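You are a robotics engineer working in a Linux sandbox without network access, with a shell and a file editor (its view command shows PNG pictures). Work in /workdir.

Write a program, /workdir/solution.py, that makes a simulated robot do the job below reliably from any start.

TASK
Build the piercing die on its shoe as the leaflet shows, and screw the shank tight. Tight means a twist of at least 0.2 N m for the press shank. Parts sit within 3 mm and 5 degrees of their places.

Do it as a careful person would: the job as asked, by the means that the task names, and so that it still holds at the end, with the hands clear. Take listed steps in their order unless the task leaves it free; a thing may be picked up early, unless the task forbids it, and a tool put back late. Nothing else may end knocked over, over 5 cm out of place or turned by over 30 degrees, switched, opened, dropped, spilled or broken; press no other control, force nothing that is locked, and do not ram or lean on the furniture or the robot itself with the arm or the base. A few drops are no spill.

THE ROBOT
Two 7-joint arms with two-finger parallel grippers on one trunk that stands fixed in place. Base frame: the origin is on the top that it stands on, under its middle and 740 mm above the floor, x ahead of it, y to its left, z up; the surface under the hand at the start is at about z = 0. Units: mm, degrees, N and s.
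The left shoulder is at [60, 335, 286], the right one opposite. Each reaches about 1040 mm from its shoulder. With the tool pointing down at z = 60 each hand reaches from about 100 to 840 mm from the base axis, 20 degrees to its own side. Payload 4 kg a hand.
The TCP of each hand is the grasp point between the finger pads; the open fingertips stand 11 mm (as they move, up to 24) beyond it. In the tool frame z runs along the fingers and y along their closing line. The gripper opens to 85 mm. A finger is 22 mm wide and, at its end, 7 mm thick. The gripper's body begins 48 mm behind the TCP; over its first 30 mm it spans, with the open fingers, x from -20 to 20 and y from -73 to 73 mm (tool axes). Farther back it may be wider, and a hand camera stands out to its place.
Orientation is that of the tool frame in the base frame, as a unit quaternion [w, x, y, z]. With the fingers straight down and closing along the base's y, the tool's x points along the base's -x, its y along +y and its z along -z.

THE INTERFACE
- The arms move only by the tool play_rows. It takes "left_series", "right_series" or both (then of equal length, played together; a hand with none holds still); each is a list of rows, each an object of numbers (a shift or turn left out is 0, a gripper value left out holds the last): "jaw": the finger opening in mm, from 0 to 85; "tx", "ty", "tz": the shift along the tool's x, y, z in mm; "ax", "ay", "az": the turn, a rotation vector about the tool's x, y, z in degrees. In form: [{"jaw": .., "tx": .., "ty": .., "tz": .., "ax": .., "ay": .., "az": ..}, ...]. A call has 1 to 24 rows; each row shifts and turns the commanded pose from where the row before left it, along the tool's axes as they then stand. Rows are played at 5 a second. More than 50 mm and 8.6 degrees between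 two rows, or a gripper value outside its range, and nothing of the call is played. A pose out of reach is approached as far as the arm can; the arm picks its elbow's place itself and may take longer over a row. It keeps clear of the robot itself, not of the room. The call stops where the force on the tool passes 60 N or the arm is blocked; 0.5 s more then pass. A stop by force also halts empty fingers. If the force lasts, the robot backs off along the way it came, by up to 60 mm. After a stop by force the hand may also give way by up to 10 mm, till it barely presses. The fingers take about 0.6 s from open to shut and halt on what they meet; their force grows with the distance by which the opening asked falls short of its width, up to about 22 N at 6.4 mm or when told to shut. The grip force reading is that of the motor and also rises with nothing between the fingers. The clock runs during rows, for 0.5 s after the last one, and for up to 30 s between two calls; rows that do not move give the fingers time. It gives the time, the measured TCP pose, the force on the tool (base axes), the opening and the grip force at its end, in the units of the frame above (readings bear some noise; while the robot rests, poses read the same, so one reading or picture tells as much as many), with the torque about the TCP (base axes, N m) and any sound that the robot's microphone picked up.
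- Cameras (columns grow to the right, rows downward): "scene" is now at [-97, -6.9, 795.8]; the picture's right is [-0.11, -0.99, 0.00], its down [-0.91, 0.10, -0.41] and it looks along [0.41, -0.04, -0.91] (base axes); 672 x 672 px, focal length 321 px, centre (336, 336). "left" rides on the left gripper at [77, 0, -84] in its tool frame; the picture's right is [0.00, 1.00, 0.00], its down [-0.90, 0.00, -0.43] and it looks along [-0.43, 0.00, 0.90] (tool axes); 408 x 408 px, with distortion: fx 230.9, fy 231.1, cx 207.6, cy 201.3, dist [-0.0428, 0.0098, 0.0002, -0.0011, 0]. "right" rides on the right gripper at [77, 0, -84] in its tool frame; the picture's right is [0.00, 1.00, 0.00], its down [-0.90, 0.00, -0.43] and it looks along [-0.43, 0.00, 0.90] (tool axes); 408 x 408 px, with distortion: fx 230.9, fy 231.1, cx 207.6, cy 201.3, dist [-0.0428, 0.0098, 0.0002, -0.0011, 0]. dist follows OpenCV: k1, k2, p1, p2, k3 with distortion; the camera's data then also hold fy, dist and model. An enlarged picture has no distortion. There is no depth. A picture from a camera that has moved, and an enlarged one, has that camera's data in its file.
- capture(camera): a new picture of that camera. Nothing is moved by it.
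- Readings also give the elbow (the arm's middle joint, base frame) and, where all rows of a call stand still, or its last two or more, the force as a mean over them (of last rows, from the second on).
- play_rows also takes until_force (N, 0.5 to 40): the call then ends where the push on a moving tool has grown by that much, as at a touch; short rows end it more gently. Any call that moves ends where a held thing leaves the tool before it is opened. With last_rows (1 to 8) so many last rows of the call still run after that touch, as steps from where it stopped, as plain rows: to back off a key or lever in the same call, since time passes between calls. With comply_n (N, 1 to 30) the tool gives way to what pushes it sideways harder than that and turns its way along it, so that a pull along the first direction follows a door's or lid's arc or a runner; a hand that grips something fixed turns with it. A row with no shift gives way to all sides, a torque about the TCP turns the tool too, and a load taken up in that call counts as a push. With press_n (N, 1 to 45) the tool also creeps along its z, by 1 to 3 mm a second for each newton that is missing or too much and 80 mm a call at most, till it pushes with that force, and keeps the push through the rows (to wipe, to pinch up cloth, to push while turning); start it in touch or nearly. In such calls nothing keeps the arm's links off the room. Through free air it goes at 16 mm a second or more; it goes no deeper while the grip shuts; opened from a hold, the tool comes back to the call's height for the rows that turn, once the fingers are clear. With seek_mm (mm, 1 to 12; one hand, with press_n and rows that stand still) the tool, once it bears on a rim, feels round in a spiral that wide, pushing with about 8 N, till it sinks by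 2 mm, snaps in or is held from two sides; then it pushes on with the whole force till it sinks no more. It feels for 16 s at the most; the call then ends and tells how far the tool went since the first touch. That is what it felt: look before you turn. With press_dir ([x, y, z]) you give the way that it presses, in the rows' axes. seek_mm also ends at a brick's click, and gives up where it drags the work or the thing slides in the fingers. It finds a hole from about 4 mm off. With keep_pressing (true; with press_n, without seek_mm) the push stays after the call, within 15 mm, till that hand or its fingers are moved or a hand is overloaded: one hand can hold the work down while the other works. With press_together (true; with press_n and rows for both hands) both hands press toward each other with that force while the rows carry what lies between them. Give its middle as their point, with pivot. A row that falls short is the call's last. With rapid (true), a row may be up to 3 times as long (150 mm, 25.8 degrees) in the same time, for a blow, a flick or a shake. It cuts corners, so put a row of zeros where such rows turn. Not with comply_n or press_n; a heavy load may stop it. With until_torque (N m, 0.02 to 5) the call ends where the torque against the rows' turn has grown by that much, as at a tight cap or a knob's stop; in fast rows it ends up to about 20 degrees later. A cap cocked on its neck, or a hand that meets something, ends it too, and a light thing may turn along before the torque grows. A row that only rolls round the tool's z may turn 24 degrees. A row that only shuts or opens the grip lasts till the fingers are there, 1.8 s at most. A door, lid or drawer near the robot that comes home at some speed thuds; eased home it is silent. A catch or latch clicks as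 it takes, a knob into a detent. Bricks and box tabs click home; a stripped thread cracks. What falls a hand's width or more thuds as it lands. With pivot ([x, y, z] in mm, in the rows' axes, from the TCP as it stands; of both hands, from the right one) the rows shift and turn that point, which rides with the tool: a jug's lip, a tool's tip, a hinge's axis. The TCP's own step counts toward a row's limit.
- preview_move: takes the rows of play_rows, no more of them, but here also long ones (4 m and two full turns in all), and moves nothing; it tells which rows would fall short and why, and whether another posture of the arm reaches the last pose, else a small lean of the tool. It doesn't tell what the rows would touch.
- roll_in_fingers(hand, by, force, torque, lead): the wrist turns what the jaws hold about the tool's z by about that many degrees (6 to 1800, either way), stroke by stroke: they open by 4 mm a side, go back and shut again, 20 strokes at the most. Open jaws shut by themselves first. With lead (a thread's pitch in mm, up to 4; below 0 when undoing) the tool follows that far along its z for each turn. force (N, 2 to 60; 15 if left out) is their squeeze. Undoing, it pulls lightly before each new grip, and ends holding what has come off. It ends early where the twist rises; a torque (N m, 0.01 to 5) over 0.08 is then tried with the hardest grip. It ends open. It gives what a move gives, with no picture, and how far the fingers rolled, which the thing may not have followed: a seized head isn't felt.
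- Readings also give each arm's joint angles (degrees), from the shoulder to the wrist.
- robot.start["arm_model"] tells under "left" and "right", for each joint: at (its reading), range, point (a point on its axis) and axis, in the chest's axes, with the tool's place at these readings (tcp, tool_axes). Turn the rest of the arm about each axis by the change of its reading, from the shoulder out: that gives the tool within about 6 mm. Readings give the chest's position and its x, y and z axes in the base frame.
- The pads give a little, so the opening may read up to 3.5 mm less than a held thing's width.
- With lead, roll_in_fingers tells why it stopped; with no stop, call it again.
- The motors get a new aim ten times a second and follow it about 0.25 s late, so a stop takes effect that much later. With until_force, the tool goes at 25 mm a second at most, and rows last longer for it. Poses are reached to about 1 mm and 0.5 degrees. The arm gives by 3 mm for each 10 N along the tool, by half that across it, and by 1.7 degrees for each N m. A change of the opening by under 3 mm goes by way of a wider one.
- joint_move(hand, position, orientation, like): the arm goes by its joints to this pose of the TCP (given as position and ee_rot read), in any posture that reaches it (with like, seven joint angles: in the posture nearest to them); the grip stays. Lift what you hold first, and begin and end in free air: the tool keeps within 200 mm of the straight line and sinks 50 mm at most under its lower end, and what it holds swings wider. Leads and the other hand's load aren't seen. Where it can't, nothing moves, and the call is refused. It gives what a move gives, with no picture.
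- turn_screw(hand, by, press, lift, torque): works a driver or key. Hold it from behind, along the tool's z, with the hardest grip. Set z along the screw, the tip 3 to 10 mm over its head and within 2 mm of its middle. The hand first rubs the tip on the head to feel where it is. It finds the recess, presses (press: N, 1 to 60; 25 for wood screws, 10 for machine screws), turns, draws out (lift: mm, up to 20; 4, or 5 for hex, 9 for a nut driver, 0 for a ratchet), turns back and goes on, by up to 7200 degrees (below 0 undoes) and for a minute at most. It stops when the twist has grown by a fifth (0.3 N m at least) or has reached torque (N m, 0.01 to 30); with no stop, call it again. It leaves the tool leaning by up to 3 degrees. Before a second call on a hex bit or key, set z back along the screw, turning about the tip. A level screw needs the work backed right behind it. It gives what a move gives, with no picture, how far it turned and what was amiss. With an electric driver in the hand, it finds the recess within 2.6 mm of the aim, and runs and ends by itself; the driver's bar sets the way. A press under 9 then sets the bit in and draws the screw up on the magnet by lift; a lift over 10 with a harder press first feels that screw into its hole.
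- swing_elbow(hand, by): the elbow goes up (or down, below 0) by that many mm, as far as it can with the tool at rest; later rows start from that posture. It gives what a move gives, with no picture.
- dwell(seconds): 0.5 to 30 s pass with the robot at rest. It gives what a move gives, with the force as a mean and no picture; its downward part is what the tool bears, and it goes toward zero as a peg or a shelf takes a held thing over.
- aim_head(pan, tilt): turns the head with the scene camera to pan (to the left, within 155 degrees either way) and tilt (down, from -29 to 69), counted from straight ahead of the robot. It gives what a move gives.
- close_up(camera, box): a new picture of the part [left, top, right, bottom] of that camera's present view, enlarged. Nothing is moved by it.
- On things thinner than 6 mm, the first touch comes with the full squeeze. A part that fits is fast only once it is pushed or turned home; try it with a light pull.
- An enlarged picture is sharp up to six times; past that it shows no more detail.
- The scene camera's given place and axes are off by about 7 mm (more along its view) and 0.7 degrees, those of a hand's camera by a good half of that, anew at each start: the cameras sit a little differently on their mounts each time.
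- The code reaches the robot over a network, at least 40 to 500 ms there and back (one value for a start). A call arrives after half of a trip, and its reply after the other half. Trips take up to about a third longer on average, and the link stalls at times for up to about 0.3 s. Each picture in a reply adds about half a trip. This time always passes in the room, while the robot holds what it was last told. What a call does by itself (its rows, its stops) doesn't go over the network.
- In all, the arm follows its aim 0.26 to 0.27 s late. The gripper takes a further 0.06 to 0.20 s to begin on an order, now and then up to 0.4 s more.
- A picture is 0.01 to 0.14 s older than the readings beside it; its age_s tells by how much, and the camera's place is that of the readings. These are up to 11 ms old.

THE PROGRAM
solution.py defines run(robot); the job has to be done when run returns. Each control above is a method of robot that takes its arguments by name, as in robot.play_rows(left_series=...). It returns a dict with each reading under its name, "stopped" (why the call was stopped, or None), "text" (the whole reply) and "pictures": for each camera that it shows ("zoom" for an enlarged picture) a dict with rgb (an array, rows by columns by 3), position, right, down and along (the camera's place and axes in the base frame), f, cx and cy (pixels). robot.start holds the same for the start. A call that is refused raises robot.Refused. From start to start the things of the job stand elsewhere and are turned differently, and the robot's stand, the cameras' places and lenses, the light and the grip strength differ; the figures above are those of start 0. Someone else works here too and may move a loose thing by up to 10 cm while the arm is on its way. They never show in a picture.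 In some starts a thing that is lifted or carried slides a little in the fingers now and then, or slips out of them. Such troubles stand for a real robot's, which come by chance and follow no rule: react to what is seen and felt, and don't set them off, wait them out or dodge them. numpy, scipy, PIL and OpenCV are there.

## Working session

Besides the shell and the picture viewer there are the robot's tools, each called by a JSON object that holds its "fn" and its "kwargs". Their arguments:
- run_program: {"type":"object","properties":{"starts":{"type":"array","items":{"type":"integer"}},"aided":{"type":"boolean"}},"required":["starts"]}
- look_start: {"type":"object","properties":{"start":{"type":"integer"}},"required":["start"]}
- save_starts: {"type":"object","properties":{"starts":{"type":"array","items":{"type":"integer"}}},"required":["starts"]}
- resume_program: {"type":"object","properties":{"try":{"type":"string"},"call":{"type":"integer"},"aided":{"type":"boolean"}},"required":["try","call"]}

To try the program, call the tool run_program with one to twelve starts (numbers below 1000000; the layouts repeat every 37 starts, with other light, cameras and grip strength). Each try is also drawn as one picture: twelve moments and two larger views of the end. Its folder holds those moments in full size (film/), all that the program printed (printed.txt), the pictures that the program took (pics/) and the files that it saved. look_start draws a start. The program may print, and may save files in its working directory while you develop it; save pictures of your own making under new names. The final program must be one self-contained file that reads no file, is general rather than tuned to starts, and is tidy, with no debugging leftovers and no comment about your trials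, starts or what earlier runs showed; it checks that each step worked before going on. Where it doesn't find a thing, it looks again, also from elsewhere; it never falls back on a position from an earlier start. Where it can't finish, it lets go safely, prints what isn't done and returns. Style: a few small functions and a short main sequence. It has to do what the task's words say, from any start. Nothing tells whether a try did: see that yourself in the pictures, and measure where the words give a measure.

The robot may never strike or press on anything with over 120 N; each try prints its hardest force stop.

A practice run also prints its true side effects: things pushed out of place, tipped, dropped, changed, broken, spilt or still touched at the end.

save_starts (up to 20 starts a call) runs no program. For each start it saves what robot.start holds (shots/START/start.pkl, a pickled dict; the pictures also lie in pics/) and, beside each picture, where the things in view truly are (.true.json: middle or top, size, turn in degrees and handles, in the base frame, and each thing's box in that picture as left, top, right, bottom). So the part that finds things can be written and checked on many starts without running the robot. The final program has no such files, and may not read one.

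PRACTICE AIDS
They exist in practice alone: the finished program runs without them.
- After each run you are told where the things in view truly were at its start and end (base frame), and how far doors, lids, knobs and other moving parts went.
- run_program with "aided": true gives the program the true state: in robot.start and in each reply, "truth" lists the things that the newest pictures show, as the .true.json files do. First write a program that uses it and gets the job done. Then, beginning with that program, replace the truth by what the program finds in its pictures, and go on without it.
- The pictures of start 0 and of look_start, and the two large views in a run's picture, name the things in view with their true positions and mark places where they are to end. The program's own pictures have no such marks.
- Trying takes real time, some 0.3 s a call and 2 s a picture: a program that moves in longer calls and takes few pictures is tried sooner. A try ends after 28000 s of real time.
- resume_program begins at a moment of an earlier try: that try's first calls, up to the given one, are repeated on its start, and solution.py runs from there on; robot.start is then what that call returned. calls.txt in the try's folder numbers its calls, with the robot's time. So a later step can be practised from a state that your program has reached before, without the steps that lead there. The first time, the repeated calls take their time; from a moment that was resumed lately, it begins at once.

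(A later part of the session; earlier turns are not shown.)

```bash
cd /workdir; cat dev/p1_model.py dev/p4_camera.py
```

```text
"""Build the piercing die on its shoe and screw the press shank tight.

The head camera maps the bench, and the hand cameras are calibrated on the shoe. Each part is
then measured from close by, gripped, measured again in the fingers and eased into its seat.
Poses are 4 x 4 matrices in the base frame; lengths are in mm and angles in degrees.
"""
import re
from contextlib import suppress
from dataclasses import dataclass, replace
from functools import cache, cached_property
from itertools import product

import cv2
import numpy as np
from scipy import ndimage
from scipy.optimize import least_squares
from scipy.spatial.transform import Rotation


class Trouble(Exception):
    """A step did not work."""


# ---------------------------------------------------------------- poses

def shift(x=0.0, y=0.0, z=0.0):
    pose = np.eye(4)
    pose[:3, 3] = x, y, z
    return pose


def turn(x=0.0, y=0.0, z=0.0):
    pose = np.eye(4)
    pose[:3, :3] = Rotation.from_rotvec([x, y, z], degrees=True).as_matrix()
    return pose


def nudge(six):
    return shift(*six[:3]) @ turn(*six[3:6])


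def apply(pose, points):
    """Points carried by a pose, or by each pose of a stack."""
    return points @ np.swapaxes(pose[..., :3, :3], -1, -2) + pose[..., None, :3, 3]


def rotvec(pose):
    return Rotation.from_matrix(pose[:3, :3]).as_rotvec(degrees=True)


def apart(a, b):
    return np.linalg.norm(a[:3, 3] - b[:3, 3])


inv = np.linalg.inv
DOWN = turn(y=180)


# ---------------------------------------------------------------- the things of the job

@dataclass(eq=False)
class Kind:
    """A shape that stands on its origin, z up. Its sections are (bottom, top, radius) if it is
    round, else (bottom, top, length, width); rings are the circles (x, z, radius) that show."""
    name: str
    colour: str
    sections: tuple
    rings: tuple = ()
    grip: float = 0.0       # height of the middle of the grip
    pinch: float = 0.0      # how far the fingertips reach below that
    width: float = 0.0      # opening of the jaws on it
    weight: float = 0.5     # in N
    count: int = 1          # how many of them there are
    lean: float = 50.0      # most that the tool may lean when it seats the part
    sunk: float = 0.0       # how much of its height is out of the fingers' reach once it is seated
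    lying: tuple = ()       # if it has fallen over: the height of its origin, its slope and its grip

    @property
    def round(self):
        return len(self.sections[0]) == 3

    @property
    def height(self):
        return self.sections[-1][1]

    @property
    def on_its_side(self):
        return shift(z=self.lying[0]) @ turn(y=90 - self.lying[1])


def bores(z, *pairs):
    return tuple({(side * x, z, r) for x, r in pairs for side in (1, -1)})


SHOE = Kind("shoe", "grey", ((0, 25, 216.4, 110.2),), bores(25, (78, 8.6), (20, 7.4)))
LEAFLET = Kind("leaflet", "light", ((0, 1, 420, 297),))
RACK = Kind("pillar holder", "light", ((0, 33, 180, 70),))
CUP = Kind("shank holder", "light", ((0, 33, 60, 60),), bores(33, (0, 5.5)))
BLOCK = Kind("die block", "dark", ((0, 16, 104, 48),), bores(16, (20, 10.65), (42, 4.85)), 9.5, 6.5, 48, 5.2)
STRIPPER = Kind("stripper bridge", "red", ((0, 14, 104, 48),), bores(14, (20, 6.25), (42, 4.85)), 9, 6, 48, 1.7)
PUNCH_PLATE = Kind("punch plate", "light", ((0, 16, 196, 54),),
                   bores(16, (78, 8.85), (20, 5.7), (0, 5.7)), 9.5, 6.5, 54, 4)
TOP_PLATE = Kind("top plate", "green", ((0, 16, 196, 54),), bores(16, (78, 8.85), (0, 6.15)), 9.5, 6.5, 54, 4)
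BUTTON = Kind("die button", "brass", ((0, 16, 10),), ((0, 16, 9), (0, 16, 5.33), (0, 1, 9.8)),
              11, 5, 20, count=2, lean=10, sunk=16, lying=(10, 0, 11))
PILLAR = Kind("guide pillar", "grey", ((0, 20, 8), (20, 25, 13.5), (25, 118, 8), (118, 122, 5.35)),
              ((0, 122, 5.35), (0, 118, 8), (0, 25, 13.3), (0, 25, 8)), 105, 12, 16, 2.1, 2, lying=(15, -3.4, 80))
SPRING = Kind("die spring", "blue", ((0, 50, 13),), ((0, 50, 13), (0, 50, 8.75), (0, 0, 13)),
              37, 11, 27, count=2, sunk=29, lying=(13, 0, 34))
PUNCH = Kind("round punch", "dark", ((0, 47, 4.9), (47, 57, 7.4)), ((0, 56.2, 7.4), (0, 47, 7.4), (0, 0.5, 4.8)),
             52, 11, 15, count=2, sunk=47, lying=(4.9, 3, 53))
SHANK = Kind("press shank", "grey", ((0, 26, 4.3), (26, 38, 14.3), (38, 68, 12.4)),
             ((0, 68, 11.4), (0, 51.5, 12.4), (0, 1, 4)), 56, 11, 25, 1.7, lying=(14.9, -2, 57))
BLUNT = (RACK, CUP)         # of their rounded edges, only the outermost show
LOOSE = (RACK, CUP, TOP_PLATE, STRIPPER, PUNCH_PLATE, BLOCK, SPRING, BUTTON, PILLAR, SHANK, PUNCH)

PILLAR_IN_RACK = 13         # height of a pillar's foot in its holder
LEAFLET_LEAN = 63.2         # slope of the leaflet's face
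WALL = 335                  # the bench ends at a wall this far behind the shoe's middle


@dataclass(eq=False)
class Thing:
    kind: Kind
    pose: np.ndarray
    seated: bool = False


def upright(pose):
    return pose[2, 2] > 0.7


def solid(pose, bottom, top, *size):
    """An upright box or cylinder: its frame, its half sizes and its radius."""
    half = (0, 0, size[0]) if len(size) == 1 else (size[0] / 2, size[1] / 2, 0)
    return pose @ shift(z=(bottom + top) / 2), np.array([*half[:2], (top - bottom) / 2]), half[2]


def solids_of(thing):
    pose = thing.pose
    solids = [solid(pose, *section) for section in thing.kind.sections]
    if thing.kind is SHOE:
        solids += [solid(pose @ shift(x), 25, 54, 4) for x in (42, -42)]
        solids.append(solid(pose, 0, 24, 280, 30))
    if thing.kind is LEAFLET:
        solids += [solid(pose, -12, 0, 420, 297), solid(pose @ shift(y=-45), -90, 0, 420, 200)]
    return solids


def distance(points, solids, horizon=125.0):
    """Signed distance from each point to the nearest of the solids, up to the horizon."""
    rows = np.ascontiguousarray(points.reshape(-1, 3).T, np.float32)
    low, high = rows.min(1, initial=1e4), rows.max(1, initial=-1e4)
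    nearest = np.full(rows.shape[1], horizon, np.float32)
    for frame, half, radius in solids:
        extent = np.abs(frame[:3, :3]) @ half + radius + horizon
        if (frame[:3, 3] + extent > low).all() and (frame[:3, 3] - extent < high).all():
            axes = frame[:3, :3].T.astype(np.float32)
            x, y, z = np.abs(axes @ rows - np.float32(axes @ frame[:3, 3:])) - np.float32(half[:, None])
            nearest = np.minimum(nearest, beyond(beyond(x, y) - np.float32(radius), z))
    return nearest.reshape(points.shape[:-1])


def beyond(a, b):
    """Signed distance from a corner, for points that are a and b outside its two faces."""
    return np.sqrt(np.maximum(a, 0) ** 2 + np.maximum(b, 0) ** 2) + np.minimum(np.maximum(a, b), 0)


def clearance(poses, balls, solids):
    """Least gap to the solids of balls (x, y, z, radius) that ride on each of the poses."""
    return (distance(apply(poses, balls[:, :3]), solids) - balls[:, 3]).min(-1)


def balls_of(kind, pose):
    """Balls that stand for a part at a pose."""
    balls = []
    for bottom, top, *size in kind.sections:
        if kind.round:
            balls += [(0, 0, z, size[0]) for z in np.linspace(bottom + 4, top - 4, int((top - bottom) / 15) + 2)]
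        else:
            balls += [(x, y, top / 2, 9) for x in np.linspace(-1, 1, 11) * (size[0] / 2 - 7)
                      for y in np.linspace(-1, 1, 3) * (size[1] / 2 - 7)]
    balls = np.array(balls, float)
    return np.c_[apply(pose, balls[:, :3]), balls[:, 3]]


# ---------------------------------------------------------------- the robot's own shape and joints

UPPER_ARM, FOREARM, WRIST, LINK = 420.8, 314.3, 309.5, 50
LIMITS = np.array([165, 115, 165, 139, 165, 110, 160])
SWIVELS = (0, 20, -20, 45, -45)
MOMENT = 33.5               # N m that the shoulder lifts with ease
TRUNK = [solid(shift(), 0, 90, 56), solid(shift(-25), 88, 108, 192, 52), solid(shift(-10), 0, 900, 24),
         solid(shift(-70), 730, 900, 160, 130)]
BASES = [solid(shift(60, side * 335), 0, 335, 60) for side in (1, -1)]      # with the room that the robot leaves them
BENCH = [solid(shift(), -200, 0, 5000, 5000)]
LOW_AIR = [solid(shift(), -200, 108, 5000, 5000)]      # where there may be things that were not seen


def fingertip(jaw):
    """How far the fingertips stand beyond the TCP."""
    return float(np.interp(jaw, [0, 25, 40, 54, 70, 85], [24, 23.9, 22.7, 20.4, 16.3, 10.8]))


def gripper_balls(jaw):
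    tip, gap = fingertip(jaw), jaw / 2
    half = [(x, y, tip - back, 0) for x in (-11, 0, 11) for back in (0, 12, 24)
            for y in (gap, gap + 8 + back / 6)]
    half += [(x, gap + 12, tip - 42, 11) for x in (-5, 5)]
    half += [(0, gap / 2 + 30, tip / 2 - 50, 17), (0, gap / 4 + 43, -65, 18), (0, 22, -68, 21), (55, 28, -160, 28)]
    middle = [(77, 0, -98, 24), (50, 0, -125, 24)] + [(0, 0, z, 52) for z in range(-100, -311, -42)]
    return np.array(half + [(x, -y, z, r) for x, y, z, r in half] + middle, float)


def finger_solids(tool, jaw):
    """What hides the hand camera's view."""
    tip, gap = fingertip(jaw), jaw / 2
    solids = [solid(tool, -140, -50, 50, 150)]
    for side in (1, -1):
        solids.append(solid(tool @ shift(y=side * (gap + 5)), tip - 40, tip + 1, 24, 12))
        solids.append(solid(tool @ shift(y=side * (gap + 24)), -60, tip - 33, 40, 50))
    return solids


def spin(order, angles):
    return Rotation.from_euler(order, angles, degrees=True).as_matrix()


def forward(shoulder, joints):
    """Tool poses, and points along the arm, for rows of joint angles."""
    upper = spin("ZY", joints[:, :2])
    fore = upper @ spin("ZY", joints[:, 2:4])
    tools = np.tile(np.eye(4), (len(joints), 1, 1))
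    tools[:, :3, :3] = fore @ spin("ZYZ", joints[:, 4:]) * [-1, -1, 1]
    elbow = shoulder + UPPER_ARM * upper[:, :, 2]
    wrist = elbow + FOREARM * fore[:, :, 2]
    tools[:, :3, 3] = wrist + WRIST * tools[:, :3, 2]
    links = [shoulder + t * (elbow - shoulder) for t in np.linspace(0.3, 1, 6)]
    links += [elbow + t * (wrist - elbow) for t in np.linspace(0.2, 1, 5)]
    return tools, np.stack(links, 1)


def inverse(shoulder, tools, swivel):
    """Joint angles for tool poses with the third joint at swivel, and whether they are usable."""
    reach = tools[:, :3, 3] - WRIST * tools[:, :3, 2] - shoulder
    span, level = np.linalg.norm(reach, axis=1), np.hypot(reach[:, 0], reach[:, 1])
    bend = np.arccos(((span ** 2 - UPPER_ARM ** 2 - FOREARM ** 2) / (2 * UPPER_ARM * FOREARM)).clip(-1, 1))
    out = FOREARM * np.sin(bend)
    aside = np.arcsin((out * np.sin(np.radians(swivel)) / level).clip(-1, 1))
    pitch = (np.arctan2(level * np.cos(aside), reach[:, 2])
             - np.arctan2(out * np.cos(np.radians(swivel)), UPPER_ARM + FOREARM * np.cos(bend)))
    arm = np.degrees(np.c_[np.arctan2(reach[:, 1], reach[:, 0]) - aside, pitch, 0 * bend + np.radians(swivel), bend])
    rest = np.swapaxes(spin("ZY", arm[:, :2]) @ spin("ZY", arm[:, 2:]), 1, 2) @ tools[:, :3, :3] * [-1, -1, 1]
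    flip = np.where(rest[:, 0, 2] < 0, -1, 1)
    joints = np.c_[arm, np.degrees(np.c_[np.arctan2(flip * rest[:, 1, 2], flip * rest[:, 0, 2]),
                                         flip * np.arccos(rest[:, 2, 2].clip(-1, 1)),
                                         np.arctan2(flip * rest[:, 2, 1], -flip * rest[:, 2, 0])])]
    return joints, (np.abs(joints) < LIMITS).all(1) & (joints[:, 3] > 20) & (np.abs(aside) < 1.1)


# ---------------------------------------------------------------- pictures

def pose_of(picture):
    pose = shift(*picture["position"])
    pose[:3, :3] = Rotation.from_matrix(np.array([picture[k] for k in ("right", "down", "along")]).T).as_matrix()
    return pose


class View:
    """A picture with the lens and the pose of its camera; fix takes the given pose to the true one."""

    def __init__(self, picture, fix, blinds=()):
        self.rgb, self.blinds = np.asarray(picture["rgb"], np.uint8), list(blinds)
        self.given = pose_of(picture)
        self.pose = self.given @ fix
        self.focal = np.array([picture["f"], picture.get("fy", picture["f"])])
        self.centre = np.array([picture["cx"], picture["cy"]]) - 0.5
        self.bend = np.array(picture.get("dist", np.zeros(5)))
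        self.blurred = {}

    def project(self, points, pose=None):
        pose = self.pose if pose is None else pose
        ahead = (points - pose[:3, 3]) @ pose[:3, :3]
        flat = ahead[..., :2] / np.maximum(ahead[..., 2:], 1)
        if self.bend.any():
            (k1, k2, p1, p2, k3), (x, y) = self.bend, np.moveaxis(flat.clip(-1.5, 1.5), -1, 0)
            r2 = x * x + y * y
            gain = 1 + r2 * (k1 + r2 * (k2 + r2 * k3))
            flat = np.stack((x * gain + 2 * p1 * x * y + p2 * (r2 + 2 * x * x),
                             y * gain + 2 * p2 * x * y + p1 * (r2 + 2 * y * y)), -1)
        return flat * self.focal + self.centre

    def shows(self, pixels):
        return ((pixels > 3) & (pixels < np.array(self.rgb.shape[1::-1]) - 4)).all(-1)

    def scale(self, point):
        """Pixels to the millimetre at a point."""
        return self.focal[0] / max(50, (point - self.pose[:3, 3]) @ self.pose[:3, 2])

    @cached_property
    def colours(self):
        """For each colour, how well the picture fits it, from 0 to 1, at half its size."""
        red, green, blue = np.log(cv2.pyrDown(self.rgb) + np.float32(6)).transpose(2, 0, 1)
        warm, yellow = red - green, green - blue
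        bench = (np.abs(warm - 0.3) < 0.17) & (np.abs(yellow - 0.42) < 0.22)
        if bench.mean() > 0.05:     # take out the colour cast, which the bench gives away
            warm, yellow = warm - np.median(warm[bench]) + 0.26, yellow - np.median(yellow[bench]) + 0.37
        wood = ramp(warm + yellow, 0.3, 0.5) * ramp(yellow - warm, 0.6, 0.4)
        wood *= ramp(warm, 0.1, 0.2) * ramp(warm, 0.65, 0.5)
        light = green - (np.median(green[wood > 0.5]) if wood.mean() > 0.05 else np.median(green))
        plain = ramp(np.abs(warm + yellow - 0.05), 0.55, 0.35) * ramp(np.abs(warm), 0.35, 0.2)
        brass = np.maximum(ramp(yellow - warm, 0.3, 0.6) * ramp(warm, 0, 0.1), ramp(red, 5.5, 5.55))    # or its glare
        return {"wood": wood, "red": ramp(warm, 0.6, 0.85), "green": ramp(warm, -0.2, -0.4) * ramp(yellow, 0, 0.15),
                "blue": ramp(yellow, -0.25, -0.45), "brass": brass, "dark": plain * ramp(light, 0.1, -0.2),
                "grey": plain * ramp(light, -0.9, -0.6), "light": plain * ramp(light, -0.3, 0)}

    def shade(self, colour, points, blur=0):
        """How much of a colour shows at each of the points, or within so many pixels of it."""
        image = cv2.GaussianBlur(self.colours[colour], (0, 0), blur / 2) if blur else self.colours[colour]
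        return sample(image, self.project(points) / 2)

    @cached_property
    def edges(self):
        """Thin lines along the picture's edges, as vectors at twice the angle of their normals."""
        dx, dy = (cv2.Sobel(cv2.GaussianBlur(self.rgb, (0, 0), 1), cv2.CV_16S, *order) for order in ((1, 0), (0, 1)))
        doubled = np.zeros(dx.shape[:2], np.complex64)
        for channel in range(3):
            doubled += (dx[..., channel] + np.complex64(1j) * dy[..., channel]) ** 2
        strength = np.abs(doubled) ** 0.5 + 1e-3
        grain = 6 + 2 * float(np.percentile(strength[::3, ::3], 35))
        doubled *= cv2.Canny(dx, dy, 0.5 * grain, 0.8 * grain, L2gradient=True) > 0
        doubled *= ramp(strength, 0.5 * grain, 2.5 * grain) / strength ** 2
        return doubled[..., None].view(np.float32)

    def agreement(self, pixels, normals, slack):
        """How well each row of pixels lies on edges with these normals, give or take slack pixels."""
        slack = 1.2 * 1.5 ** round(max(0, np.log(slack / 1.2) / np.log(1.5)))
        if slack not in self.blurred:
            self.blurred[slack] = cv2.GaussianBlur(self.edges, (0, 0), slack)
        seen, (x, y) = sample(self.blurred[slack], pixels) * slack * 2.5, np.moveaxis(normals, -1, 0)
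        return (seen[..., 0] * (x * x - y * y) + seen[..., 1] * 2 * x * y).clip(-0.5, 1).mean(-1)

    def offsets(self, pixels, normals, reach):
        """How far along its normal the strongest edge lies from each pixel, and how far to trust that."""
        steps = np.arange(-reach - 2, reach + 2.1, 0.5)
        profiles = sample(self.rgb, pixels[:, None] + steps[:, None] * normals[:, None])
        slopes = np.linalg.norm(ndimage.gaussian_filter1d(profiles, 1.6, axis=1, order=1), axis=2)
        peaks = (slopes >= np.roll(slopes, 1, 1)) & (slopes > np.roll(slopes, -1, 1)) & (np.abs(steps) <= reach)
        best = np.argmax(peaks * slopes * np.exp(-(steps / reach) ** 2), 1).clip(1, len(steps) - 2)
        rows = np.arange(len(best))
        before, top, after = (slopes[rows, best + i] for i in (-1, 0, 1))
        fine = (before - after) / np.minimum(before - 2 * top + after, -1e-6) / 4
        return steps[best] + fine.clip(-0.5, 0.5), peaks[rows, best] * ramp(top, 0.6, 2.5)


def ramp(values, none, full):
    return np.clip((values - none) / (full - none), 0, 1).astype(np.float32)


def sample(image, pixels):
    """The values of an image between its pixels."""
    rows = np.float32(pixels).reshape(1, -1, 2)
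    values = [cv2.remap(image, rows[:, i:i + 30000], None, cv2.INTER_LINEAR) for i in range(0, rows.shape[1], 30000)]
    return np.float32(np.hstack(values) if values else []).reshape(pixels.shape[:-1] + image.shape[2:])


class Camera:
    def __init__(self, robot, name):
        self.robot, self.name, self.fix = robot, name, np.eye(4)
        self.lens = View(robot.start["pictures"][name], self.fix)

    def enlarged(self, left, top, size, blinds=()):
        box = [int(left), int(top), int(left) + int(size), int(top) + int(size)]
        return View(self.robot.close_up(camera=self.name, box=box)["pictures"]["zoom"], self.fix, blinds)

    def mosaic(self):
        """The whole picture, and its middle again, pieced together from enlarged ones."""
        whole, strips = View(self.robot.capture(camera=self.name)["pictures"][self.name], self.fix), []
        size = len(whole.rgb) // 4
        lefts = [size // 2 + column * size for column in range(3)]
        for y in (size, 2 * size):
            tiles = [self.enlarged(x, y, size) for x in lefts]
            for x, tile in zip(lefts, tiles):
                gain = whole.rgb[y:y + size, x:x + size].mean() / tile.rgb.mean()
                tile.rgb = cv2.convertScaleAbs(tile.rgb, alpha=gain)
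            tiles[0].rgb = np.hstack([tile.rgb for tile in tiles])
            strips.append(tiles[0])
        strips[0].rgb = np.vstack([strip.rgb for strip in strips])
        return whole, strips[0]

    def close_up(self, given, points, blinds=()):
        """An enlarged picture that takes in these points, when the camera's given pose is that."""
        full = len(self.lens.rgb)
        pixels = self.lens.project(points, given @ self.fix).clip(0, full)
        size = np.clip(np.ptp(pixels, axis=0).max() + 4, full / 6, full)
        left, top = ((pixels.min(0) + pixels.max(0) - size) / 2).clip(0, full - size)
        return self.enlarged(left, top, size, blinds)


def corners(kind, pose, margin):
    """Corners of a box round a thing."""
    size = np.max([(2 * s[2],) * 2 if kind.round else s[2:] for s in kind.sections], 0) / 2 + margin
    return apply(pose, np.array([(x * size[0], y * size[1], z) for x in (1, -1) for y in (1, -1)
                                 for z in (-margin / 2, kind.height + margin / 2)]))
```

```bash
cd /workdir; cat dev/p3_hand.py; cat dev/p2_plan.py
```

```text
# ---------------------------------------------------------------- moving

class Hand(Reach):
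    """One arm with its gripper and its camera."""

    def __init__(self, robot, name, scene):
        super().__init__(1 if name == "left" else -1, scene)
        self.robot, self.name = robot, name
        self.signs = np.array([-1, 1, 1, 1, 1, 1, 1] if name == "left" else [1, 1, -1, 1, -1, 1, -1])
        self.part = self.grip = None        # what it holds, and that part's pose in the tool frame
        self.shaky = False                  # whether the part may have turned in the fingers
        self.dice = np.random.default_rng(0)
        self.read(robot.start)
        self.camera = Camera(robot, name)
        self.mount = inv(self.pose) @ self.camera.lens.given

    def read(self, reply):
        w, x, y, z = reply[f"{self.name}_ee_rot"]
        self.pose = shift(*reply[f"{self.name}_position"])
        self.pose[:3, :3] = Rotation.from_quat([x, y, z, w]).as_matrix()
        self.joints = self.signs * reply[f"{self.name}_joint angles"]
        self.opening = reply[f"{self.name}_opening"]
        if self.part and self.opening < self.part.kind.width - 7:
            lost, self.part = self.part, None
            lost.pose = self.pose @ self.grip
            self.scene.forget(lost)
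            self.jaws(lost.kind.width)
            raise Trouble(f"the {lost.kind.name} slipped out of the fingers")
        return reply

    def play(self, rows, **options):
        return self.read(self.robot.play_rows(**{f"{self.name}_series": rows}, **options))

    def look(self, kind, pose, margin):
        """An enlarged picture of the hand camera that takes in a thing, with a margin round it."""
        fingers = finger_solids(self.pose, self.opening)
        return self.camera.close_up(self.pose @ self.mount, corners(kind, pose, margin), fingers)

    def jaws(self, opening):
        self.play([{"jaw": float(np.clip(opening, 0, 85))}])

    def glide(self, goal, step=40, gain=1.0, **options):
        """Go straight to a pose; tell whether the hand got there without a stop."""
        move = inv(self.pose) @ goal
        way, twist = gain * move[:3, 3], gain * rotvec(move)
        count = int(max(np.linalg.norm(way) / step, np.linalg.norm(twist) / 6)) + 1
        steps = [[*way @ turn(*twist * i / count)[:3, :3], *twist] for i in range(count)]
        rows = [{key: float(value / count) for key, value in zip(("tx", "ty", "tz", "ax", "ay", "az"), each)}
                for each in steps]
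        return not any(self.play(rows[i:i + 24], **options)["stopped"] for i in range(0, count, 24))

    def go(self, goal, step=40, **options):
        for _ in range(2):
            if not self.glide(goal, step, **options):
                break
            if apart(self.pose, goal) > 3:
                self.play([{}] * 3)         # far out, the arm takes longer to follow
            if apart(self.pose, goal) < 8:
                return
        self.let_downs.append(goal)
        raise Trouble(f"the {self.name} hand was held up on its way")

    def lift(self, by, step=20, **options):
        return self.glide(shift(z=by) @ self.pose, step, **options)

    def settle(self, goal):
        """Take out what is left of the way to a pose close by."""
        for _ in range(3):
            if apart(self.pose, goal) < 0.35 and np.linalg.norm(rotvec(inv(self.pose) @ goal)) < 0.3:
                return
            self.glide(goal, gain=0.7)

    def rise(self, height):
        """Go straight up till the fingertips and what they hold are at least that high."""
        balls = self.balls()
        lowest = (apply(self.pose, balls[:, :3])[:, 2] - balls[:, 3]).min()
        if lowest < height - 3:
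            self.lift(height - lowest, 40)

    def balls(self):
        balls = gripper_balls(self.opening)
        return np.vstack([balls, balls_of(self.part.kind, self.grip)]) if self.part else balls

    def gaps(self, path, solids):
        """How far arm, gripper and load keep from the solids at each posture of a path."""
        tools, links = forward(self.shoulder, path)
        return np.minimum(clearance(tools, self.balls(), solids + BASES), distance(links, solids).min(1) - LINK)

    def route(self, goal, solids, detour):
        """Postures that lead to the goal with room to spare; ever wider detours are drawn at random."""
        line = np.linspace(self.joints, goal, 4)
        for spread in np.linspace(detour, 7, 500) ** 2:
            stops = line.copy()
            stops[1:3] += spread * (self.dice.normal(size=7) + self.dice.normal(size=(2, 7)) / 2) / 2
            stops[1:3] = stops[1:3].clip(-LIMITS, LIMITS)
            path = np.vstack([np.linspace(a, b, 16)[:-1] for a, b in zip(stops, stops[1:])] + [goal])
            gaps = self.gaps(path, solids + LOW_AIR)
            walked = np.r_[0, np.abs(np.diff(path, axis=0))[:, :6].max(1).cumsum()]
            need = np.minimum(gaps[0] - 4 + walked / 2, gaps[-1] - 4 + (walked[-1] - walked) / 2).clip(max=30)
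            if (gaps >= need).all():
                return [stop for a, b in zip(stops, stops[1:]) for stop in self.split(a, b)] if spread \
                    else self.split(self.joints, goal)
        raise Trouble(f"the {self.name} arm finds no free way")

    def split(self, start, end):
        """A move of the joints, cut into pieces over which the tool goes nearly straight."""
        spots = forward(self.shoulder, np.linspace(start, end, 9))[0][:, :3, 3]
        bulge = np.linalg.norm(spots - np.linspace(spots[0], spots[-1], 9), axis=1).max()
        if bulge < 110 and spots[:, 2].min() > spots[[0, -1], 2].min() - 25:
            return [end]
        return self.split(start, (start + end) / 2) + self.split((start + end) / 2, end)

    def travel(self, joints, pose=None, solids=None):
        """Go by the joints to a posture, and there to the exact pose if one is given."""
        solids = solids or self.room() + self.scene.solids(but=self.part)
        for detour in (0, 0, 1.5, 2, 2.5, 3, 3.5, 4):
            stops = self.route(joints, solids, detour)
            poses = list(forward(self.shoulder, np.array(stops))[0])
            if pose is not None:
                poses[-1] = pose
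            try:
                if all(self.swing(stop, at) for stop, at in zip(stops, poses)):
                    return
            except self.robot.Refused:
                continue
        self.let_downs.append(poses[-1])
        raise Trouble(f"the {self.name} arm did not get where it was sent")

    def swing(self, joints, pose):
        x, y, z, w = Rotation.from_matrix(pose[:3, :3]).as_quat()
        reply = self.read(self.robot.joint_move(
            hand=self.name, position=pose[:3, 3].tolist(), orientation=[float(w), float(x), float(y), float(z)],
            like=(self.signs * joints).tolist()))
        if reply["stopped"]:
            raise Trouble(f"the {self.name} arm was stopped: {reply['stopped']}")
        return np.abs(self.joints - joints).max() < 30

    def park(self, solids=None):
        if np.abs(self.joints - PARKED).max() > 15:
            self.travel(PARKED, solids=solids)


# ---------------------------------------------------------------- planning

CARRY = 160                 # height of a part's foot while it is carried
LEVER = 80                  # N mm that a part gripped off its middle may put on the pads
PARKED = np.array([0, -30, 0, 85, 0, 100, 0], float)


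class Scene:
    """What is known to stand on the bench."""

    def __init__(self):
        self.things, self.bench = [], None
        self.gone = []          # things that turned out not to be where they were thought to be

    def forget(self, thing):
        self.things.remove(thing)
        self.gone.append(thing)

    def all(self, kind):
        return [thing for thing in self.things if thing.kind is kind]

    def loose(self, kind):
        return [thing for thing in self.all(kind) if not thing.seated]

    def lacks(self, kind):
        return len(self.all(kind)) < kind.count

    def fills(self, seat):
        return any(thing.seated and thing.pose is seat for thing in self.things)

    @property
    def shoe(self):
        return self.all(SHOE)[0].pose

    def solids(self, but=None):
        return [each for thing in self.things if thing is not but for each in solids_of(thing)]

    def room(self):
        """The leaflet and the wall behind it."""
        leaflet = self.all(LEAFLET)[0]
        side = np.sign((inv(self.shoe) @ leaflet.pose)[1, 3])
        return solids_of(leaflet) + [solid(self.shoe @ shift(y=side * (WALL + 500)), 0, 2000, 5000, 1000)]


def points_on(box, step, margin=0):
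    """A grid of points over the top of a box, at z = 0."""
    frame, (x, y, _), _ = box
    grid = np.mgrid[margin - x:x - margin:step, margin - y:y - margin:step, 0:1].reshape(3, -1).T
    return apply(frame, grid) * [1, 1, 0]


def heading(pose):
    """Where a thing points on the bench: its length, or its top if it lies on its side."""
    axis = pose[:3, 0] if upright(pose) else pose[:3, 2]
    return np.degrees(np.arctan2(axis[1], axis[0]))


def spins(kind, pose):
    """The turns about its own axis that make no difference to a part."""
    return range(0, 360, 15 if kind.round and upright(pose) else 180)


def grasps(thing, lean):
    """Tool poses that hold a part, leaning by so much about the jaws' closing line."""
    kind, tip, tools = thing.kind, fingertip(thing.kind.width), []
    middle = (thing.pose @ shift(z=kind.grip if upright(thing.pose) else kind.lying[2]))[:3, 3]
    floor = thing.pose[2, 3] - (0 if upright(thing.pose) else kind.lying[0])
    for angle in spins(kind, thing.pose):
        tool = turn(z=heading(thing.pose) + angle) @ DOWN @ turn(y=lean)
        tool[:3, 3] = middle - [0, 0, kind.pinch] - tool[:3, :3] @ [-np.clip(lean / 5, -8, 8), 0, tip]
        tool[2, 3] += max(0, floor + 2.2 - lowest_finger(tool, kind.width))
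        tools.append(tool)
    return np.array(tools)


def lowest_finger(tool, jaw):
    return apply(tool, np.array([[x, 0, fingertip(jaw)] for x in (-11, 11)]))[:, 2].min()


def is_seat(goal):
    return goal[2, 3] > 0 and upright(goal)


def releases(kind, goal, grip):
    """Tool poses at which a part, held with this grip, is let go at its goal."""
    tools = np.array([goal @ turn(z=angle) @ inv(grip) for angle in (spins(kind, goal) if upright(goal) else [0])])
    short = (goal[2, 3] + kind.sunk) * is_seat(goal) + 1.8 - lowest_finger(tools[0], kind.width)
    return shift(z=max(0, short)) @ tools


def raised(tools, rise, slant=0):
    """Tool poses raised by so much: straight up or, with a slant of 1, drawn back along their lean."""
    high = tools.copy()
    high[..., :3, 3] += rise * ([0, 0, 1] - slant * tools[..., :3, 2] * [1, 1, 0])
    return high


@dataclass
class Option:
    """A tool pose, with the pose and the posture in which the arm hovers over it."""
    cost: float = np.inf
    tool: np.ndarray = None
    hover: np.ndarray = None
    joints: np.ndarray = None
    jaw: float = 0.0
    slant: float = 0.0


class Reach:
    """What one arm can get to without touching anything."""

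    def __init__(self, side, scene):
        self.side, self.scene = side, scene
        self.shoulder = np.array([60, side * 332, 286], float)
        self.joints = PARKED * 1
        self.other_arm = [BASES[side > 0], solid(shift(60, -side * 335), 230, 650, 66),
                          solid(shift(55, -side * 335), 480, 900, 560, 160)]
        self.let_downs = []         # poses that the arm did not get to

    def room(self):
        return self.scene.room() + TRUNK + self.other_arm

    def costs(self, tools, rise, load=0.0, slant=0):
        """For each pose the cost of going up from it by rise, and the posture up there."""
        best, joints = np.full(len(tools), np.inf), np.zeros((len(tools), 7))
        for swivel in SWIVELS:
            low, fine = inverse(self.shoulder, tools, swivel)
            high, fine_too = inverse(self.shoulder, raised(tools, rise, slant), swivel)
            use = np.flatnonzero(fine & fine_too & (np.abs(high - low).max(1) < 60))
            if not len(use):
                continue
            both = np.stack([low[use], high[use]])
            links = forward(self.shoulder, both.reshape(-1, 7))[1]
            gap = distance(links, self.room() + BENCH).min(1).reshape(2, -1).min(0) - LINK
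            cramped = (15 - (LIMITS - np.abs(both))).clip(0).sum(2) + (35 - both[..., 3]).clip(0)
            cramped += 2 * (15 - np.abs(both[..., 5])).clip(0)
            levers = np.stack([links[:len(use), 5], links[:len(use), -1], tools[use, :3, 3]], -1)
            moment = np.linalg.norm(((levers - self.shoulder[:, None]) @ [19, 21, 12 + load])[:, :2], axis=1) / 1000
            cost = (abs(swivel) / 20 + cramped.max(0) / 12 + (60 - gap).clip(0) / 15 + 5 * (moment - MOMENT).clip(0)
                    + np.abs(high[use] - self.joints).max(1) / 200)
            better = (gap > 15) & (cost < best[use])
            best[use[better]], joints[use[better]] = cost[better], high[use[better]]
        for pose in self.let_downs:
            off = np.abs(tools - pose)
            best += 7 * (off[:, :3, :3].max((1, 2)) < 0.3) * (off[:, :2, 3].max(1) < 30 + slant * 100)
        return best, joints

    def option(self, tools, jaws, rise, part=None, slant=0):
        """The best of these tool poses, for jaws that open and shut there, round the part if any."""
        cost, joints = self.costs(tools, rise, part.kind.weight if part else 0, slant) if len(tools) else ([], [])
        use = np.flatnonzero(np.isfinite(cost))
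        if not len(use):
            return Option()
        balls = np.vstack([gripper_balls(jaw) for jaw in jaws])
        others = self.scene.solids(but=part) + self.room() + BASES
        own = clearance(tools[use], gripper_balls(max(jaws)), solids_of(part) if part else [])
        way = np.array([raised(tools[use], z, slant) for z in (10, rise / 4, rise / 2, rise)])
        gap = clearance(way, balls, others).min(0)
        if part:
            load = way @ inv(tools[use]) @ part.pose
            gap = np.minimum(gap, clearance(load, balls_of(part.kind, np.eye(4)), TRUNK[1:]).min(0))
        free = (clearance(tools[use], balls, others + BENCH) > 1.2) & (gap > 3) & (own > 2)
        cost = np.where(free, cost[use] + (18 - gap).clip(0) / 3, np.inf)
        best = np.argmin(cost)
        tool = tools[use[best]]
        return Option(cost[best], tool, raised(tool, rise, slant), joints[use[best]], max(jaws), slant)

    def pick(self, part, goal, lean, offset=0, height=CARRY, spare=18, slant=0):
        """The best grip with this lean that does not leave the tool leaning too much at the goal."""
        kind = part.kind
        tools = shift(*offset * part.pose[:3, 0]) @ grasps(part, lean)
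        most = 4 + (kind.lean if is_seat(goal) else 50)
        tools = tools[-(goal @ inv(part.pose) @ tools)[:, 2, 2] > np.cos(np.radians(most))]
        return self.option(tools, (kind.width, kind.width + spare), max(50, height - part.pose[2, 3]), part, slant)

    def place(self, part, grip, goal):
        away, part.pose = part.pose, shift(z=-1000)
        width = part.kind.width
        option = self.option(releases(part.kind, goal, grip), (width, width + 10), CARRY - goal[2, 3])
        part.pose = away
        return option

    def vantage(self, point, back, roll=None):
        """A pose that far back from a point, from which the hand camera sees it; and the wrist's roll there."""
        tools = np.array([shift(*point) @ turn(z=angle) @ DOWN @ turn(y=lean) @ shift(z=-back)
                          for angle in range(0, 360, 15) for lean in (0, 15, -15, 30, 45)])
        cost, joints = self.costs(tools, 0)
        cost += 40 * (1 + tools[:, 2, 2]) + (0 if roll is None else np.abs(joints[:, 6] - roll) / 10)
        cost[clearance(tools, gripper_balls(85), self.room() + BASES + self.scene.solids() + LOW_AIR) < 35] = np.inf
        best = np.argmin(cost)
        return Option(cost[best], tools[best], tools[best], joints[best])


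@dataclass
class Plan:
    """An arm takes a part at a pick, and carries it to a goal or drags it there along a way."""
    cost: float = np.inf
    arm: Reach = None
    part: Thing = None
    pick: Option = None
    goal: np.ndarray = None
    way: np.ndarray = None


def ways_to_grip(kind):
    """Cost, lean, offset from the middle, height of the lift, spare opening and slant; plainest first.
    A lean below zero turns the camera toward the bench."""
    offsets = [0] if kind.round else min(22, LEVER / kind.weight) * np.array([0, 1, -1])
    lifts = [(0, CARRY, 18, 0), (6, 90, 11, 0)] + [(5, CARRY, 18, 1)] * (kind is not PILLAR)
    return sorted((abs(lean) / 7 + max(0, -20 - lean) / 8 + abs(offset) / 6 + extra, lean, offset, *lift)
                  for lean in range(-50, 51, 10) for offset in offsets for extra, *lift in lifts)


def plan(arms, part, goal, limit=np.inf):
    """The arm and the pick that take a part to a goal at the least cost."""
    best = Plan(limit)
    for base, *way in ways_to_grip(part.kind):
        for rank, arm in enumerate(arms):
            cost = base + 1.5 * rank
            if cost >= best.cost:
                continue
            pick = arm.pick(part, goal, *way)
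            cost += pick.cost
            if cost < best.cost:
                cost += arm.place(part, inv(pick.tool) @ part.pose, goal).cost
            if cost < best.cost:
                best = Plan(cost, arm, part, pick, goal)
    return best if best.arm else Plan()


def plan_from(pose, arms, part, seat, limit):
    """The plan that there would be if the part stood at that pose."""
    here, part.pose = part.pose, pose
    best = plan(arms, part, seat, limit)
    part.pose = here
    return best


def free_spots(scene, part):
    """Poses on the bench with room round them; one that has fallen over may stay on its side."""
    kind = part.kind
    rests = [turn(z=angle) for angle in ((0,) if kind.round else (0, 60, 120))]
    if not upright(part.pose):
        rests = rests if kind.height < 2 * kind.width else []
        rests += [turn(z=angle) @ kind.on_its_side for angle in range(0, 360, 90)]
    spots = np.array([shift(*point) @ rest for point in points_on(scene.bench, 70, 100) for rest in rests])
    room = clearance(spots, balls_of(kind, np.eye(4)), scene.solids(but=part) + scene.room() + TRUNK + BASES)
    worth = room.clip(max=70) - np.array([apart(spot, shift(450)) / 8 - 40 * upright(spot) for spot in spots])
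    return [spots[i] for i in np.argsort(-worth)[:60] if room[i] > 25]


def plan_halfway(arms, part, seat, limit):
    """How a part can be set down at a spot from where it can be taken to its seat."""
    if plan(arms, part, part.pose, limit).arm:
        for spot in free_spots(arms[0].scene, part):
            onward = plan_from(spot, arms, part, seat, 8 if upright(spot) else 20)
            best = plan(arms, part, spot, limit) if onward.arm else Plan()
            if best.arm:
                return best
    return Plan()


def trail(part, hitch, way, drawbar):
    """The poses through which a flat part goes when it is drawn along at a point of its length:
    it swings in like a trailer whose wheels are that far behind."""
    tail, poses = hitch - np.sign(hitch) * drawbar, [part.pose]
    for _ in range(16):
        front, back = apply(poses[-1], np.array([[hitch, 0, 0], [tail, 0, 0]]))
        x, y, _ = (front + way / 16 - back) * np.sign(hitch)
        poses.append(shift(*front + way / 16) @ turn(z=np.degrees(np.arctan2(y, x))) @ shift(-hitch))
    return np.array(poses)


def drags(arms, part):
    """The drags that bring a flat part toward the open bench in front of the shoe, and touch nothing."""
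    scene = arms[0].scene
    others, balls = scene.solids(but=part) + scene.room() + TRUNK + BASES, balls_of(part.kind, np.eye(4))
    front = shift(*(2 * scene.shoe - scene.all(LEAFLET)[0].pose)[:2, 3])
    for side, length, angle in product((1, -1), (50, 100, 150), range(0, 360, 30)):
        hitch, way = side * (part.kind.sections[0][2] / 2 - 20), length * turn(z=angle)[:3, 0]
        trails = np.array([trail(part, hitch, way, drawbar) for drawbar in (110, 170, 280)])
        gaps, end = clearance(trails, balls, others).min(0), trails[1, -1]
        gain = apart(part.pose, front) - apart(end, front)
        if gaps.min() > min(12, gaps[0] - 1) and gain > -55:
            touch = plan_touch(arms, part, (part.pose @ shift(hitch, 0, part.kind.height))[:3, 3], way)
            if touch.arm:
                yield replace(touch, goal=end, cost=touch.cost + (150 - gain) / 8 + max(0, 30 - gaps[-1]) / 3)


def plan_drag(arms, part, seat, limit):
    """How closed fingertips can draw a flat part to where it can be gripped or, with no limit, just nearer."""
    for best in () if part.kind.round else sorted(drags(arms, part), key=lambda drag: drag.cost)[:16]:
        if limit == np.inf or plan_from(best.goal, arms, part, seat, limit - 5).arm:
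            return best
    return Plan()


def plan_touch(arms, part, spot, way):
    """How closed fingertips can be set on a spot of a part and moved along a way from there."""
    best = Plan()
    for lean, arm in product((0, 20, 35, 45, 52, 58), arms):
        x, y, _ = spot - arm.shoulder
        tools = np.array([turn(z=np.degrees(np.arctan2(y, x)) + angle + 90 + side * 90) @ DOWN @ turn(y=side * lean)
                          @ shift(side * 11 * np.sign(lean), 0, -24)
                          for side in (1, -1) for angle in (0, 25, -25, 70, -70, 120, -120)])
        tools = shift(*spot + [0, 0, 3]) @ tools
        tools = tools[np.isfinite(arm.costs(shift(*way) @ tools, 80)[0])]
        sweep = np.array([shift(*share * way - [0, 0, 10]) @ tools for share in np.linspace(0, 1, 6)])
        gaps = clearance(sweep, gripper_balls(0), arm.scene.solids(but=part) + arm.room()).min(0)
        option = arm.option(tools[gaps > 18], (0,), 90)
        if option.cost + lean / 10 < best.cost:
            best = Plan(option.cost + lean / 10, arm, part, option, way=way)
    return best


def decide(arms, parts, seat):
    """The plan that takes one of these parts to the seat, or else nearer to it."""
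    means = ((plan, 22), (plan_halfway, 22), (plan_drag, 22), (plan, 30), (plan_halfway, 30),
             (plan_drag, np.inf), (plan, np.inf), (plan_halfway, np.inf))
    for (planner, limit), part in product(means, parts):
        best = planner(arms, part, seat, limit)
        if best.arm:
            return best
    for part in parts:
        arms[0].scene.forget(part)      # so that it is looked for anew
    raise Trouble(f"no hand can get at the {parts[0].kind.name}")
```

```bash
cd /workdir; cat /tmp/v2.py; echo -----; cat /tmp/v1.py; echo ----; cat dev/devlog.py; echo ----; cat dev/logwrap.py; ls; ls runs 2>/dev/null | tail -5
```

```text
exec(open('/workdir/dev/vt.py').read())
import glob,os,collections
K={k.name:k for k in LOOSE+(SHOE,LEAFLET)}; S=collections.defaultdict(list); C=collections.defaultdict(list); R=[]; B=[]
for d in sorted(glob.glob('/workdir/runs/02[34]_start*')+glob.glob('/workdir/runs/017_start*')):
    L=[e for e in load(os.path.basename(d)) if e[2]]; prev=None
    for i,e in enumerate(L):
        if 'left_position' in e[2]: last=e[2]
        t=e[3]
        if e[0]=='close_up' and t and t is not prev and t['tag'] in('seated','last') and e[1]['camera']!='scene':
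            prev=t; h=e[1]['camera']; v=View(pic(e[2]),t['fix'],finger_solids(tool_of(last,h),last[h+'_opening'])); k=K[t['part']]
            others=[s for n,p,_ in t['things'] if not(n==t['part'] and apart(p,t['at'])<1) for s in solids_of(Thing(K[n],p))]
            if t['tag']=='seated': S[k.name].append(in_seat(v,k,t['at'],others))
            C[k.name].append(tint(v,k,t['at'][None])[0])
            if k is STRIPPER:
                r,g,b=np.log(sample(v.rgb,v.project(apply(t['at'],spots_of(k))))+6).T; R.append((np.median(r-g),np.median(g-b),(r-g).min(),C[k.name][-1]))
np.set_printoptions(precision=2)
for n in S: print(n,'seat',np.sort(S[n])[:8],'med %.2f'%np.median(S[n]),'tint',np.sort(C[n])[:6])
print(np.array(sorted(R))[[0,3,6,9,12,15,18,21,24,30,-1]])
-----
exec(open('/workdir/dev/vt.py').read())
K={k.name:k for k in LOOSE+(SHOE,LEAFLET)}
def views(d,a,b):
    L=[e for e in load(d) if e[2]]; ims=[]; labs=[]
    for i,e in enumerate(L):
        if a<=i+1<=b and e[0]=='close_up' and e[3] and 'at' in e[3]:
            t=e[3]; last=[x for x in L[:i] if 'left_position' in x[2]][-1][2]; h=e[1]['camera']
            if h=='scene': continue
            v=View(pic(e[2]),t['fix'],finger_solids(tool_of(last,h),last[h+'_opening'])); k=K[t['part']]
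            th=[Thing(K[n],p,s) for n,p,s in t['things'] if not(n==t['part'] and apart(p,t['at'])<1)]; others=[s for x in th for s in solids_of(x)] if t['tag']!='held' else []
            m=match(v,k,t['at'],others); ims.append(draw(v,k,t['at'],others=others)); labs.append(f"{i+1} {t['tag']} {m and round(float(m),2)}")
    return ims,labs
exec(open('/workdir/dev/mont.py').read().split('if __name__')[0])
if __name__=='__main__':
    ims,labs=[],[]
    for a in sys.argv[1:]:
        d,x,y=a.split(':'); i,l=views(d,int(x),int(y)); ims+=i; labs+=l
    mont(ims,'/tmp/m.png',5,300,labs)
----


# ---- dev instrumentation (prints only; never feeds the truth back)
def _truth(): return _R.truth or []
def _near(kind, pose):
    c = (pose @ shift(z=kind.height / 2))[:3, 3]; ts = [t for t in _truth() if t['name'] == kind.name]
    if not ts: return None, None
    t = min(ts, key=lambda t: np.linalg.norm(t['centre'] - c)); return c - t['centre'], t
def _state(hand): return dict(hand=hand.name, tool=hand.pose.copy(), jaw=hand.opening, fix=hand.camera.fix.copy(), things=[(t.kind.name, t.pose.copy(), t.seated) for t in hand.scene.things])
def _wrap(name, before=None, after=None):
    f = globals()[name]
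    def g(*a, **k):
        x = before(*a, **k) if before else None
        r = f(*a, **k)
        if after: after(x, r, *a, **k)
        return r
    globals()[name] = g
def _tag(t, **k): _R.tag = dict(tag=t, **k)
def _six(p): return np.r_[p[:3, 3], rotvec(p)]
_M = [0]
_wrap('match', None, lambda x, r, *a, **k: _M.__setitem__(0, -1 if r is None else round(float(r), 2)))
_wrap('find_shoe', lambda c: _tag('survey'), lambda x, r, c: _tag('shoe'))
_wrap('get_ready', None, lambda x, r, c: P('ready shoe', c.scene.shoe[:2, 3], 'yaw %.1f' % heading(c.scene.shoe), *[_six(k.fix) for k in (c.head, c.hands[0].camera, c.hands[1].camera)], 'clock', _R.last['clock']))
_wrap('find', lambda c, k, s: (P('FIND', k.name, 'call', _R.n), _tag('find', fix=c.head.fix.copy(), bench=c.scene.bench, things=[(t.kind.name, t.pose.copy(), t.seated) for t in c.scene.things], gone=[(t.kind.name, t.pose.copy()) for t in c.scene.gone])),
      lambda x, r, c, k, s: P('  found; lacks', [k.name for k in LOOSE if c.scene.lacks(k)], 'call', _R.n, 'clock', _R.last['clock']))
def _rev(x, r, scene, view):
    for t in x:
        if t not in scene.things: P('   GONE', t.kind.name, t.pose[:3, 3], 'err', _near(t.kind, t.pose)[0], 'call', _R.n)
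    for t in scene.things:
        e, tr = _near(t.kind, t.pose)
        if t not in x and len(x) > 2: P('   NEW', t.kind.name, t.pose[:3, 3], 'up' if upright(t.pose) else 'lying %.0f' % heading(t.pose), 'err', e, tr and tr['tilt'], 'call', _R.n)
        elif e is not None and t.kind in LOOSE and np.linalg.norm(e) > 5 and not t.seated and (t, round(e[0] / 3)) not in _SAID: _SAID.add((t, round(e[0] / 3))); P('   OFF', t.kind.name, t.pose[:3, 3], e, 'call', _R.n)
_SAID = set()
_wrap('review', lambda s, v: list(s.things), _rev)
def _dec(x, b, arms, parts, seat):
    t = b.pick.tool; s = 'plan %s %s c%.0f %s lean %.0f %s' % (b.part.kind.name, b.arm.name[0], b.cost, t[:3, 3].round(), np.degrees(np.arccos(-t[2, 2].clip(-1, 1))) * np.sign(t[2, 0]), 'DRAG %s' % b.way[:2].round() if b.way is not None else '' if b.goal is seat else 'STAGE %s' % b.goal[:3, 3].round())
    _tag('hover', part=b.part.kind.name, at=b.part.pose.copy(), **_state(b.arm)); _PL[0] = s
_PL = ['']
_wrap('decide', None, _dec)
_wrap('approach', None, lambda x, r, *a: P(_PL[0], 'call', _R.n))
def _loc(x, r, hand, part, reach):
    e, t = _near(part.kind, part.pose)
    if _M[0] < .6 or e is not None and np.abs(e).max() > 1.6: P('   locate', reach, part.kind.name, 'm', _M[0], 'err', e, 'call', _R.n)
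_wrap('locate', lambda h, p, reach: _tag('last' if reach < 5 else 'low' if reach < 10 else 'hover', part=p.kind.name, at=p.pose.copy(), **_state(h)), _loc)
def _held(x, r, hand):
    now = hand.pose @ hand.grip; e, t = _near(hand.part.kind, now); d = now[:3, 3] - x[:3, 3]; tilt = np.degrees(np.arccos(now[2, 2].clip(-1, 1)))
    if _M[0] < .25 or hand.shaky or abs(d[2]) > 3.5 or e is not None and (np.abs(e[:2]).max() > 1.6 or abs(e[2]) > 3 or abs(t['tilt'] - tilt) > 1.6): P('   held', 'm', _M[0], 'moved', d, 'tilt %.1f' % tilt, 'err', e, t and t['tilt'], 'call', _R.n)
_wrap('measure_grip', lambda h: (_tag('held', part=h.part.kind.name, at=h.pose @ h.grip, **_state(h)), h.pose @ h.grip)[1], _held)
def _conf(x, r, hand, part):
    e, t = _near(part.kind, part.pose)
    if _M[0] < .5 or e is not None and (np.abs(e).max() > 1.2 or t['tilt'] > 1): P('   seated m', _M[0], 'err', e, t and t['tilt'], 'call', _R.n)
_wrap('confirm', lambda h, p: _tag('seated', part=p.kind.name, at=p.pose.copy(), **_state(h)), _conf)
_wrap('push_home', None, lambda x, r, h, p: P('   pushed', p.kind.name, '%.1f' % r))
def _drg(x, r, hand, best):
    if _truth(): hand.look(best.part.kind, best.part.pose, 30); e, t = _near(best.part.kind, best.part.pose); P('   dragged err', e, 'yaw', round(heading(best.part.pose)), t and t['yaw'])
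_wrap('drag', None, _drg)
_print = print
def print(*a, **k):
    if 'file' in k: return _print(*a, **k)
    P('>>', *a, 'call', _R.n, 'clock', _R.last['clock'], *([t['centre'] + [t['tilt']] for t in _truth() if t['name'] in a[0]][:2] if 'slip' in a[0] else []))
    if not a[0].startswith('Trying'): _print(*a)
_run = run
def run(robot):
    global _R
    _R = Logged(robot)
    try: _run(_R)
    except Exception:
        import traceback; P(traceback.format_exc()); _print('CRASH')
    finally: save_log()
----


# ---- dev logging
import pickle as _pk, time as _tm
np.set_printoptions(suppress=True, precision=1, linewidth=220)
_OUT = open('out.txt', 'w'); LOG = []
def P(*a): print(*a, file=_OUT, flush=True)
class Logged:
    def __init__(s, robot): s._r = robot; s.start = robot.start; s.Refused = robot.Refused; s.n = 0; s.truth = robot.start.get('truth'); s.last = robot.start; s.tag = None
    def __getattr__(s, name):
        f = getattr(s._r, name)
        def call(**k):
            try: r = f(**k)
            except s.Refused as e:
                P('   REFUSED', name, str(e)[:150], {a: np.round(b, 0) if isinstance(b, list) and a != 'orientation' and 'series' not in a else '' for a, b in k.items()}); LOG.append((name, k, None, s.tag)); raise
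            s.n += 1
            if 'left_position' in r: s.last = r
            if 'truth' in r: s.truth = r['truth']
            q = dict(r); q['pictures'] = {c: {**p, 'rgb': cv2.imencode('.png', p['rgb'][..., ::-1])[1].tobytes()} for c, p in r.get('pictures', {}).items()}
            LOG.append((name, k, q, s.tag))
            if r.get('stopped') and not ('until_force' in k and 'as was asked' in r['stopped']): P('   stop', s.n, name, r['stopped'][:110])
            if 'seek_mm' in k: P('   seek', s.n, [l[:150] for l in r['text'].split('\n') if not l.startswith(('left', 'right', 'chest', 'head', 'clock'))])
            for l in r['text'].split('\n'):
                if any(w in l.lower() for w in ('sound', 'heard', 'microphone')): P('   SOUND', s.n, name, l[:150])
            if name == 'joint_move':
                d = np.array(r[k['hand'] + '_joint angles']) - k['like']
                if np.abs(d).max() > 12: P('   posture off', s.n, np.round(k['like']), np.round(d))
            return r
        return call
def save_log(): _pk.dump(LOG, open('log.pkl', 'wb'))
__pycache__
dev
pics
runs
shots
solution.py
start0
024_start40
024_start42
024_start46
024_start52
024_start53
```

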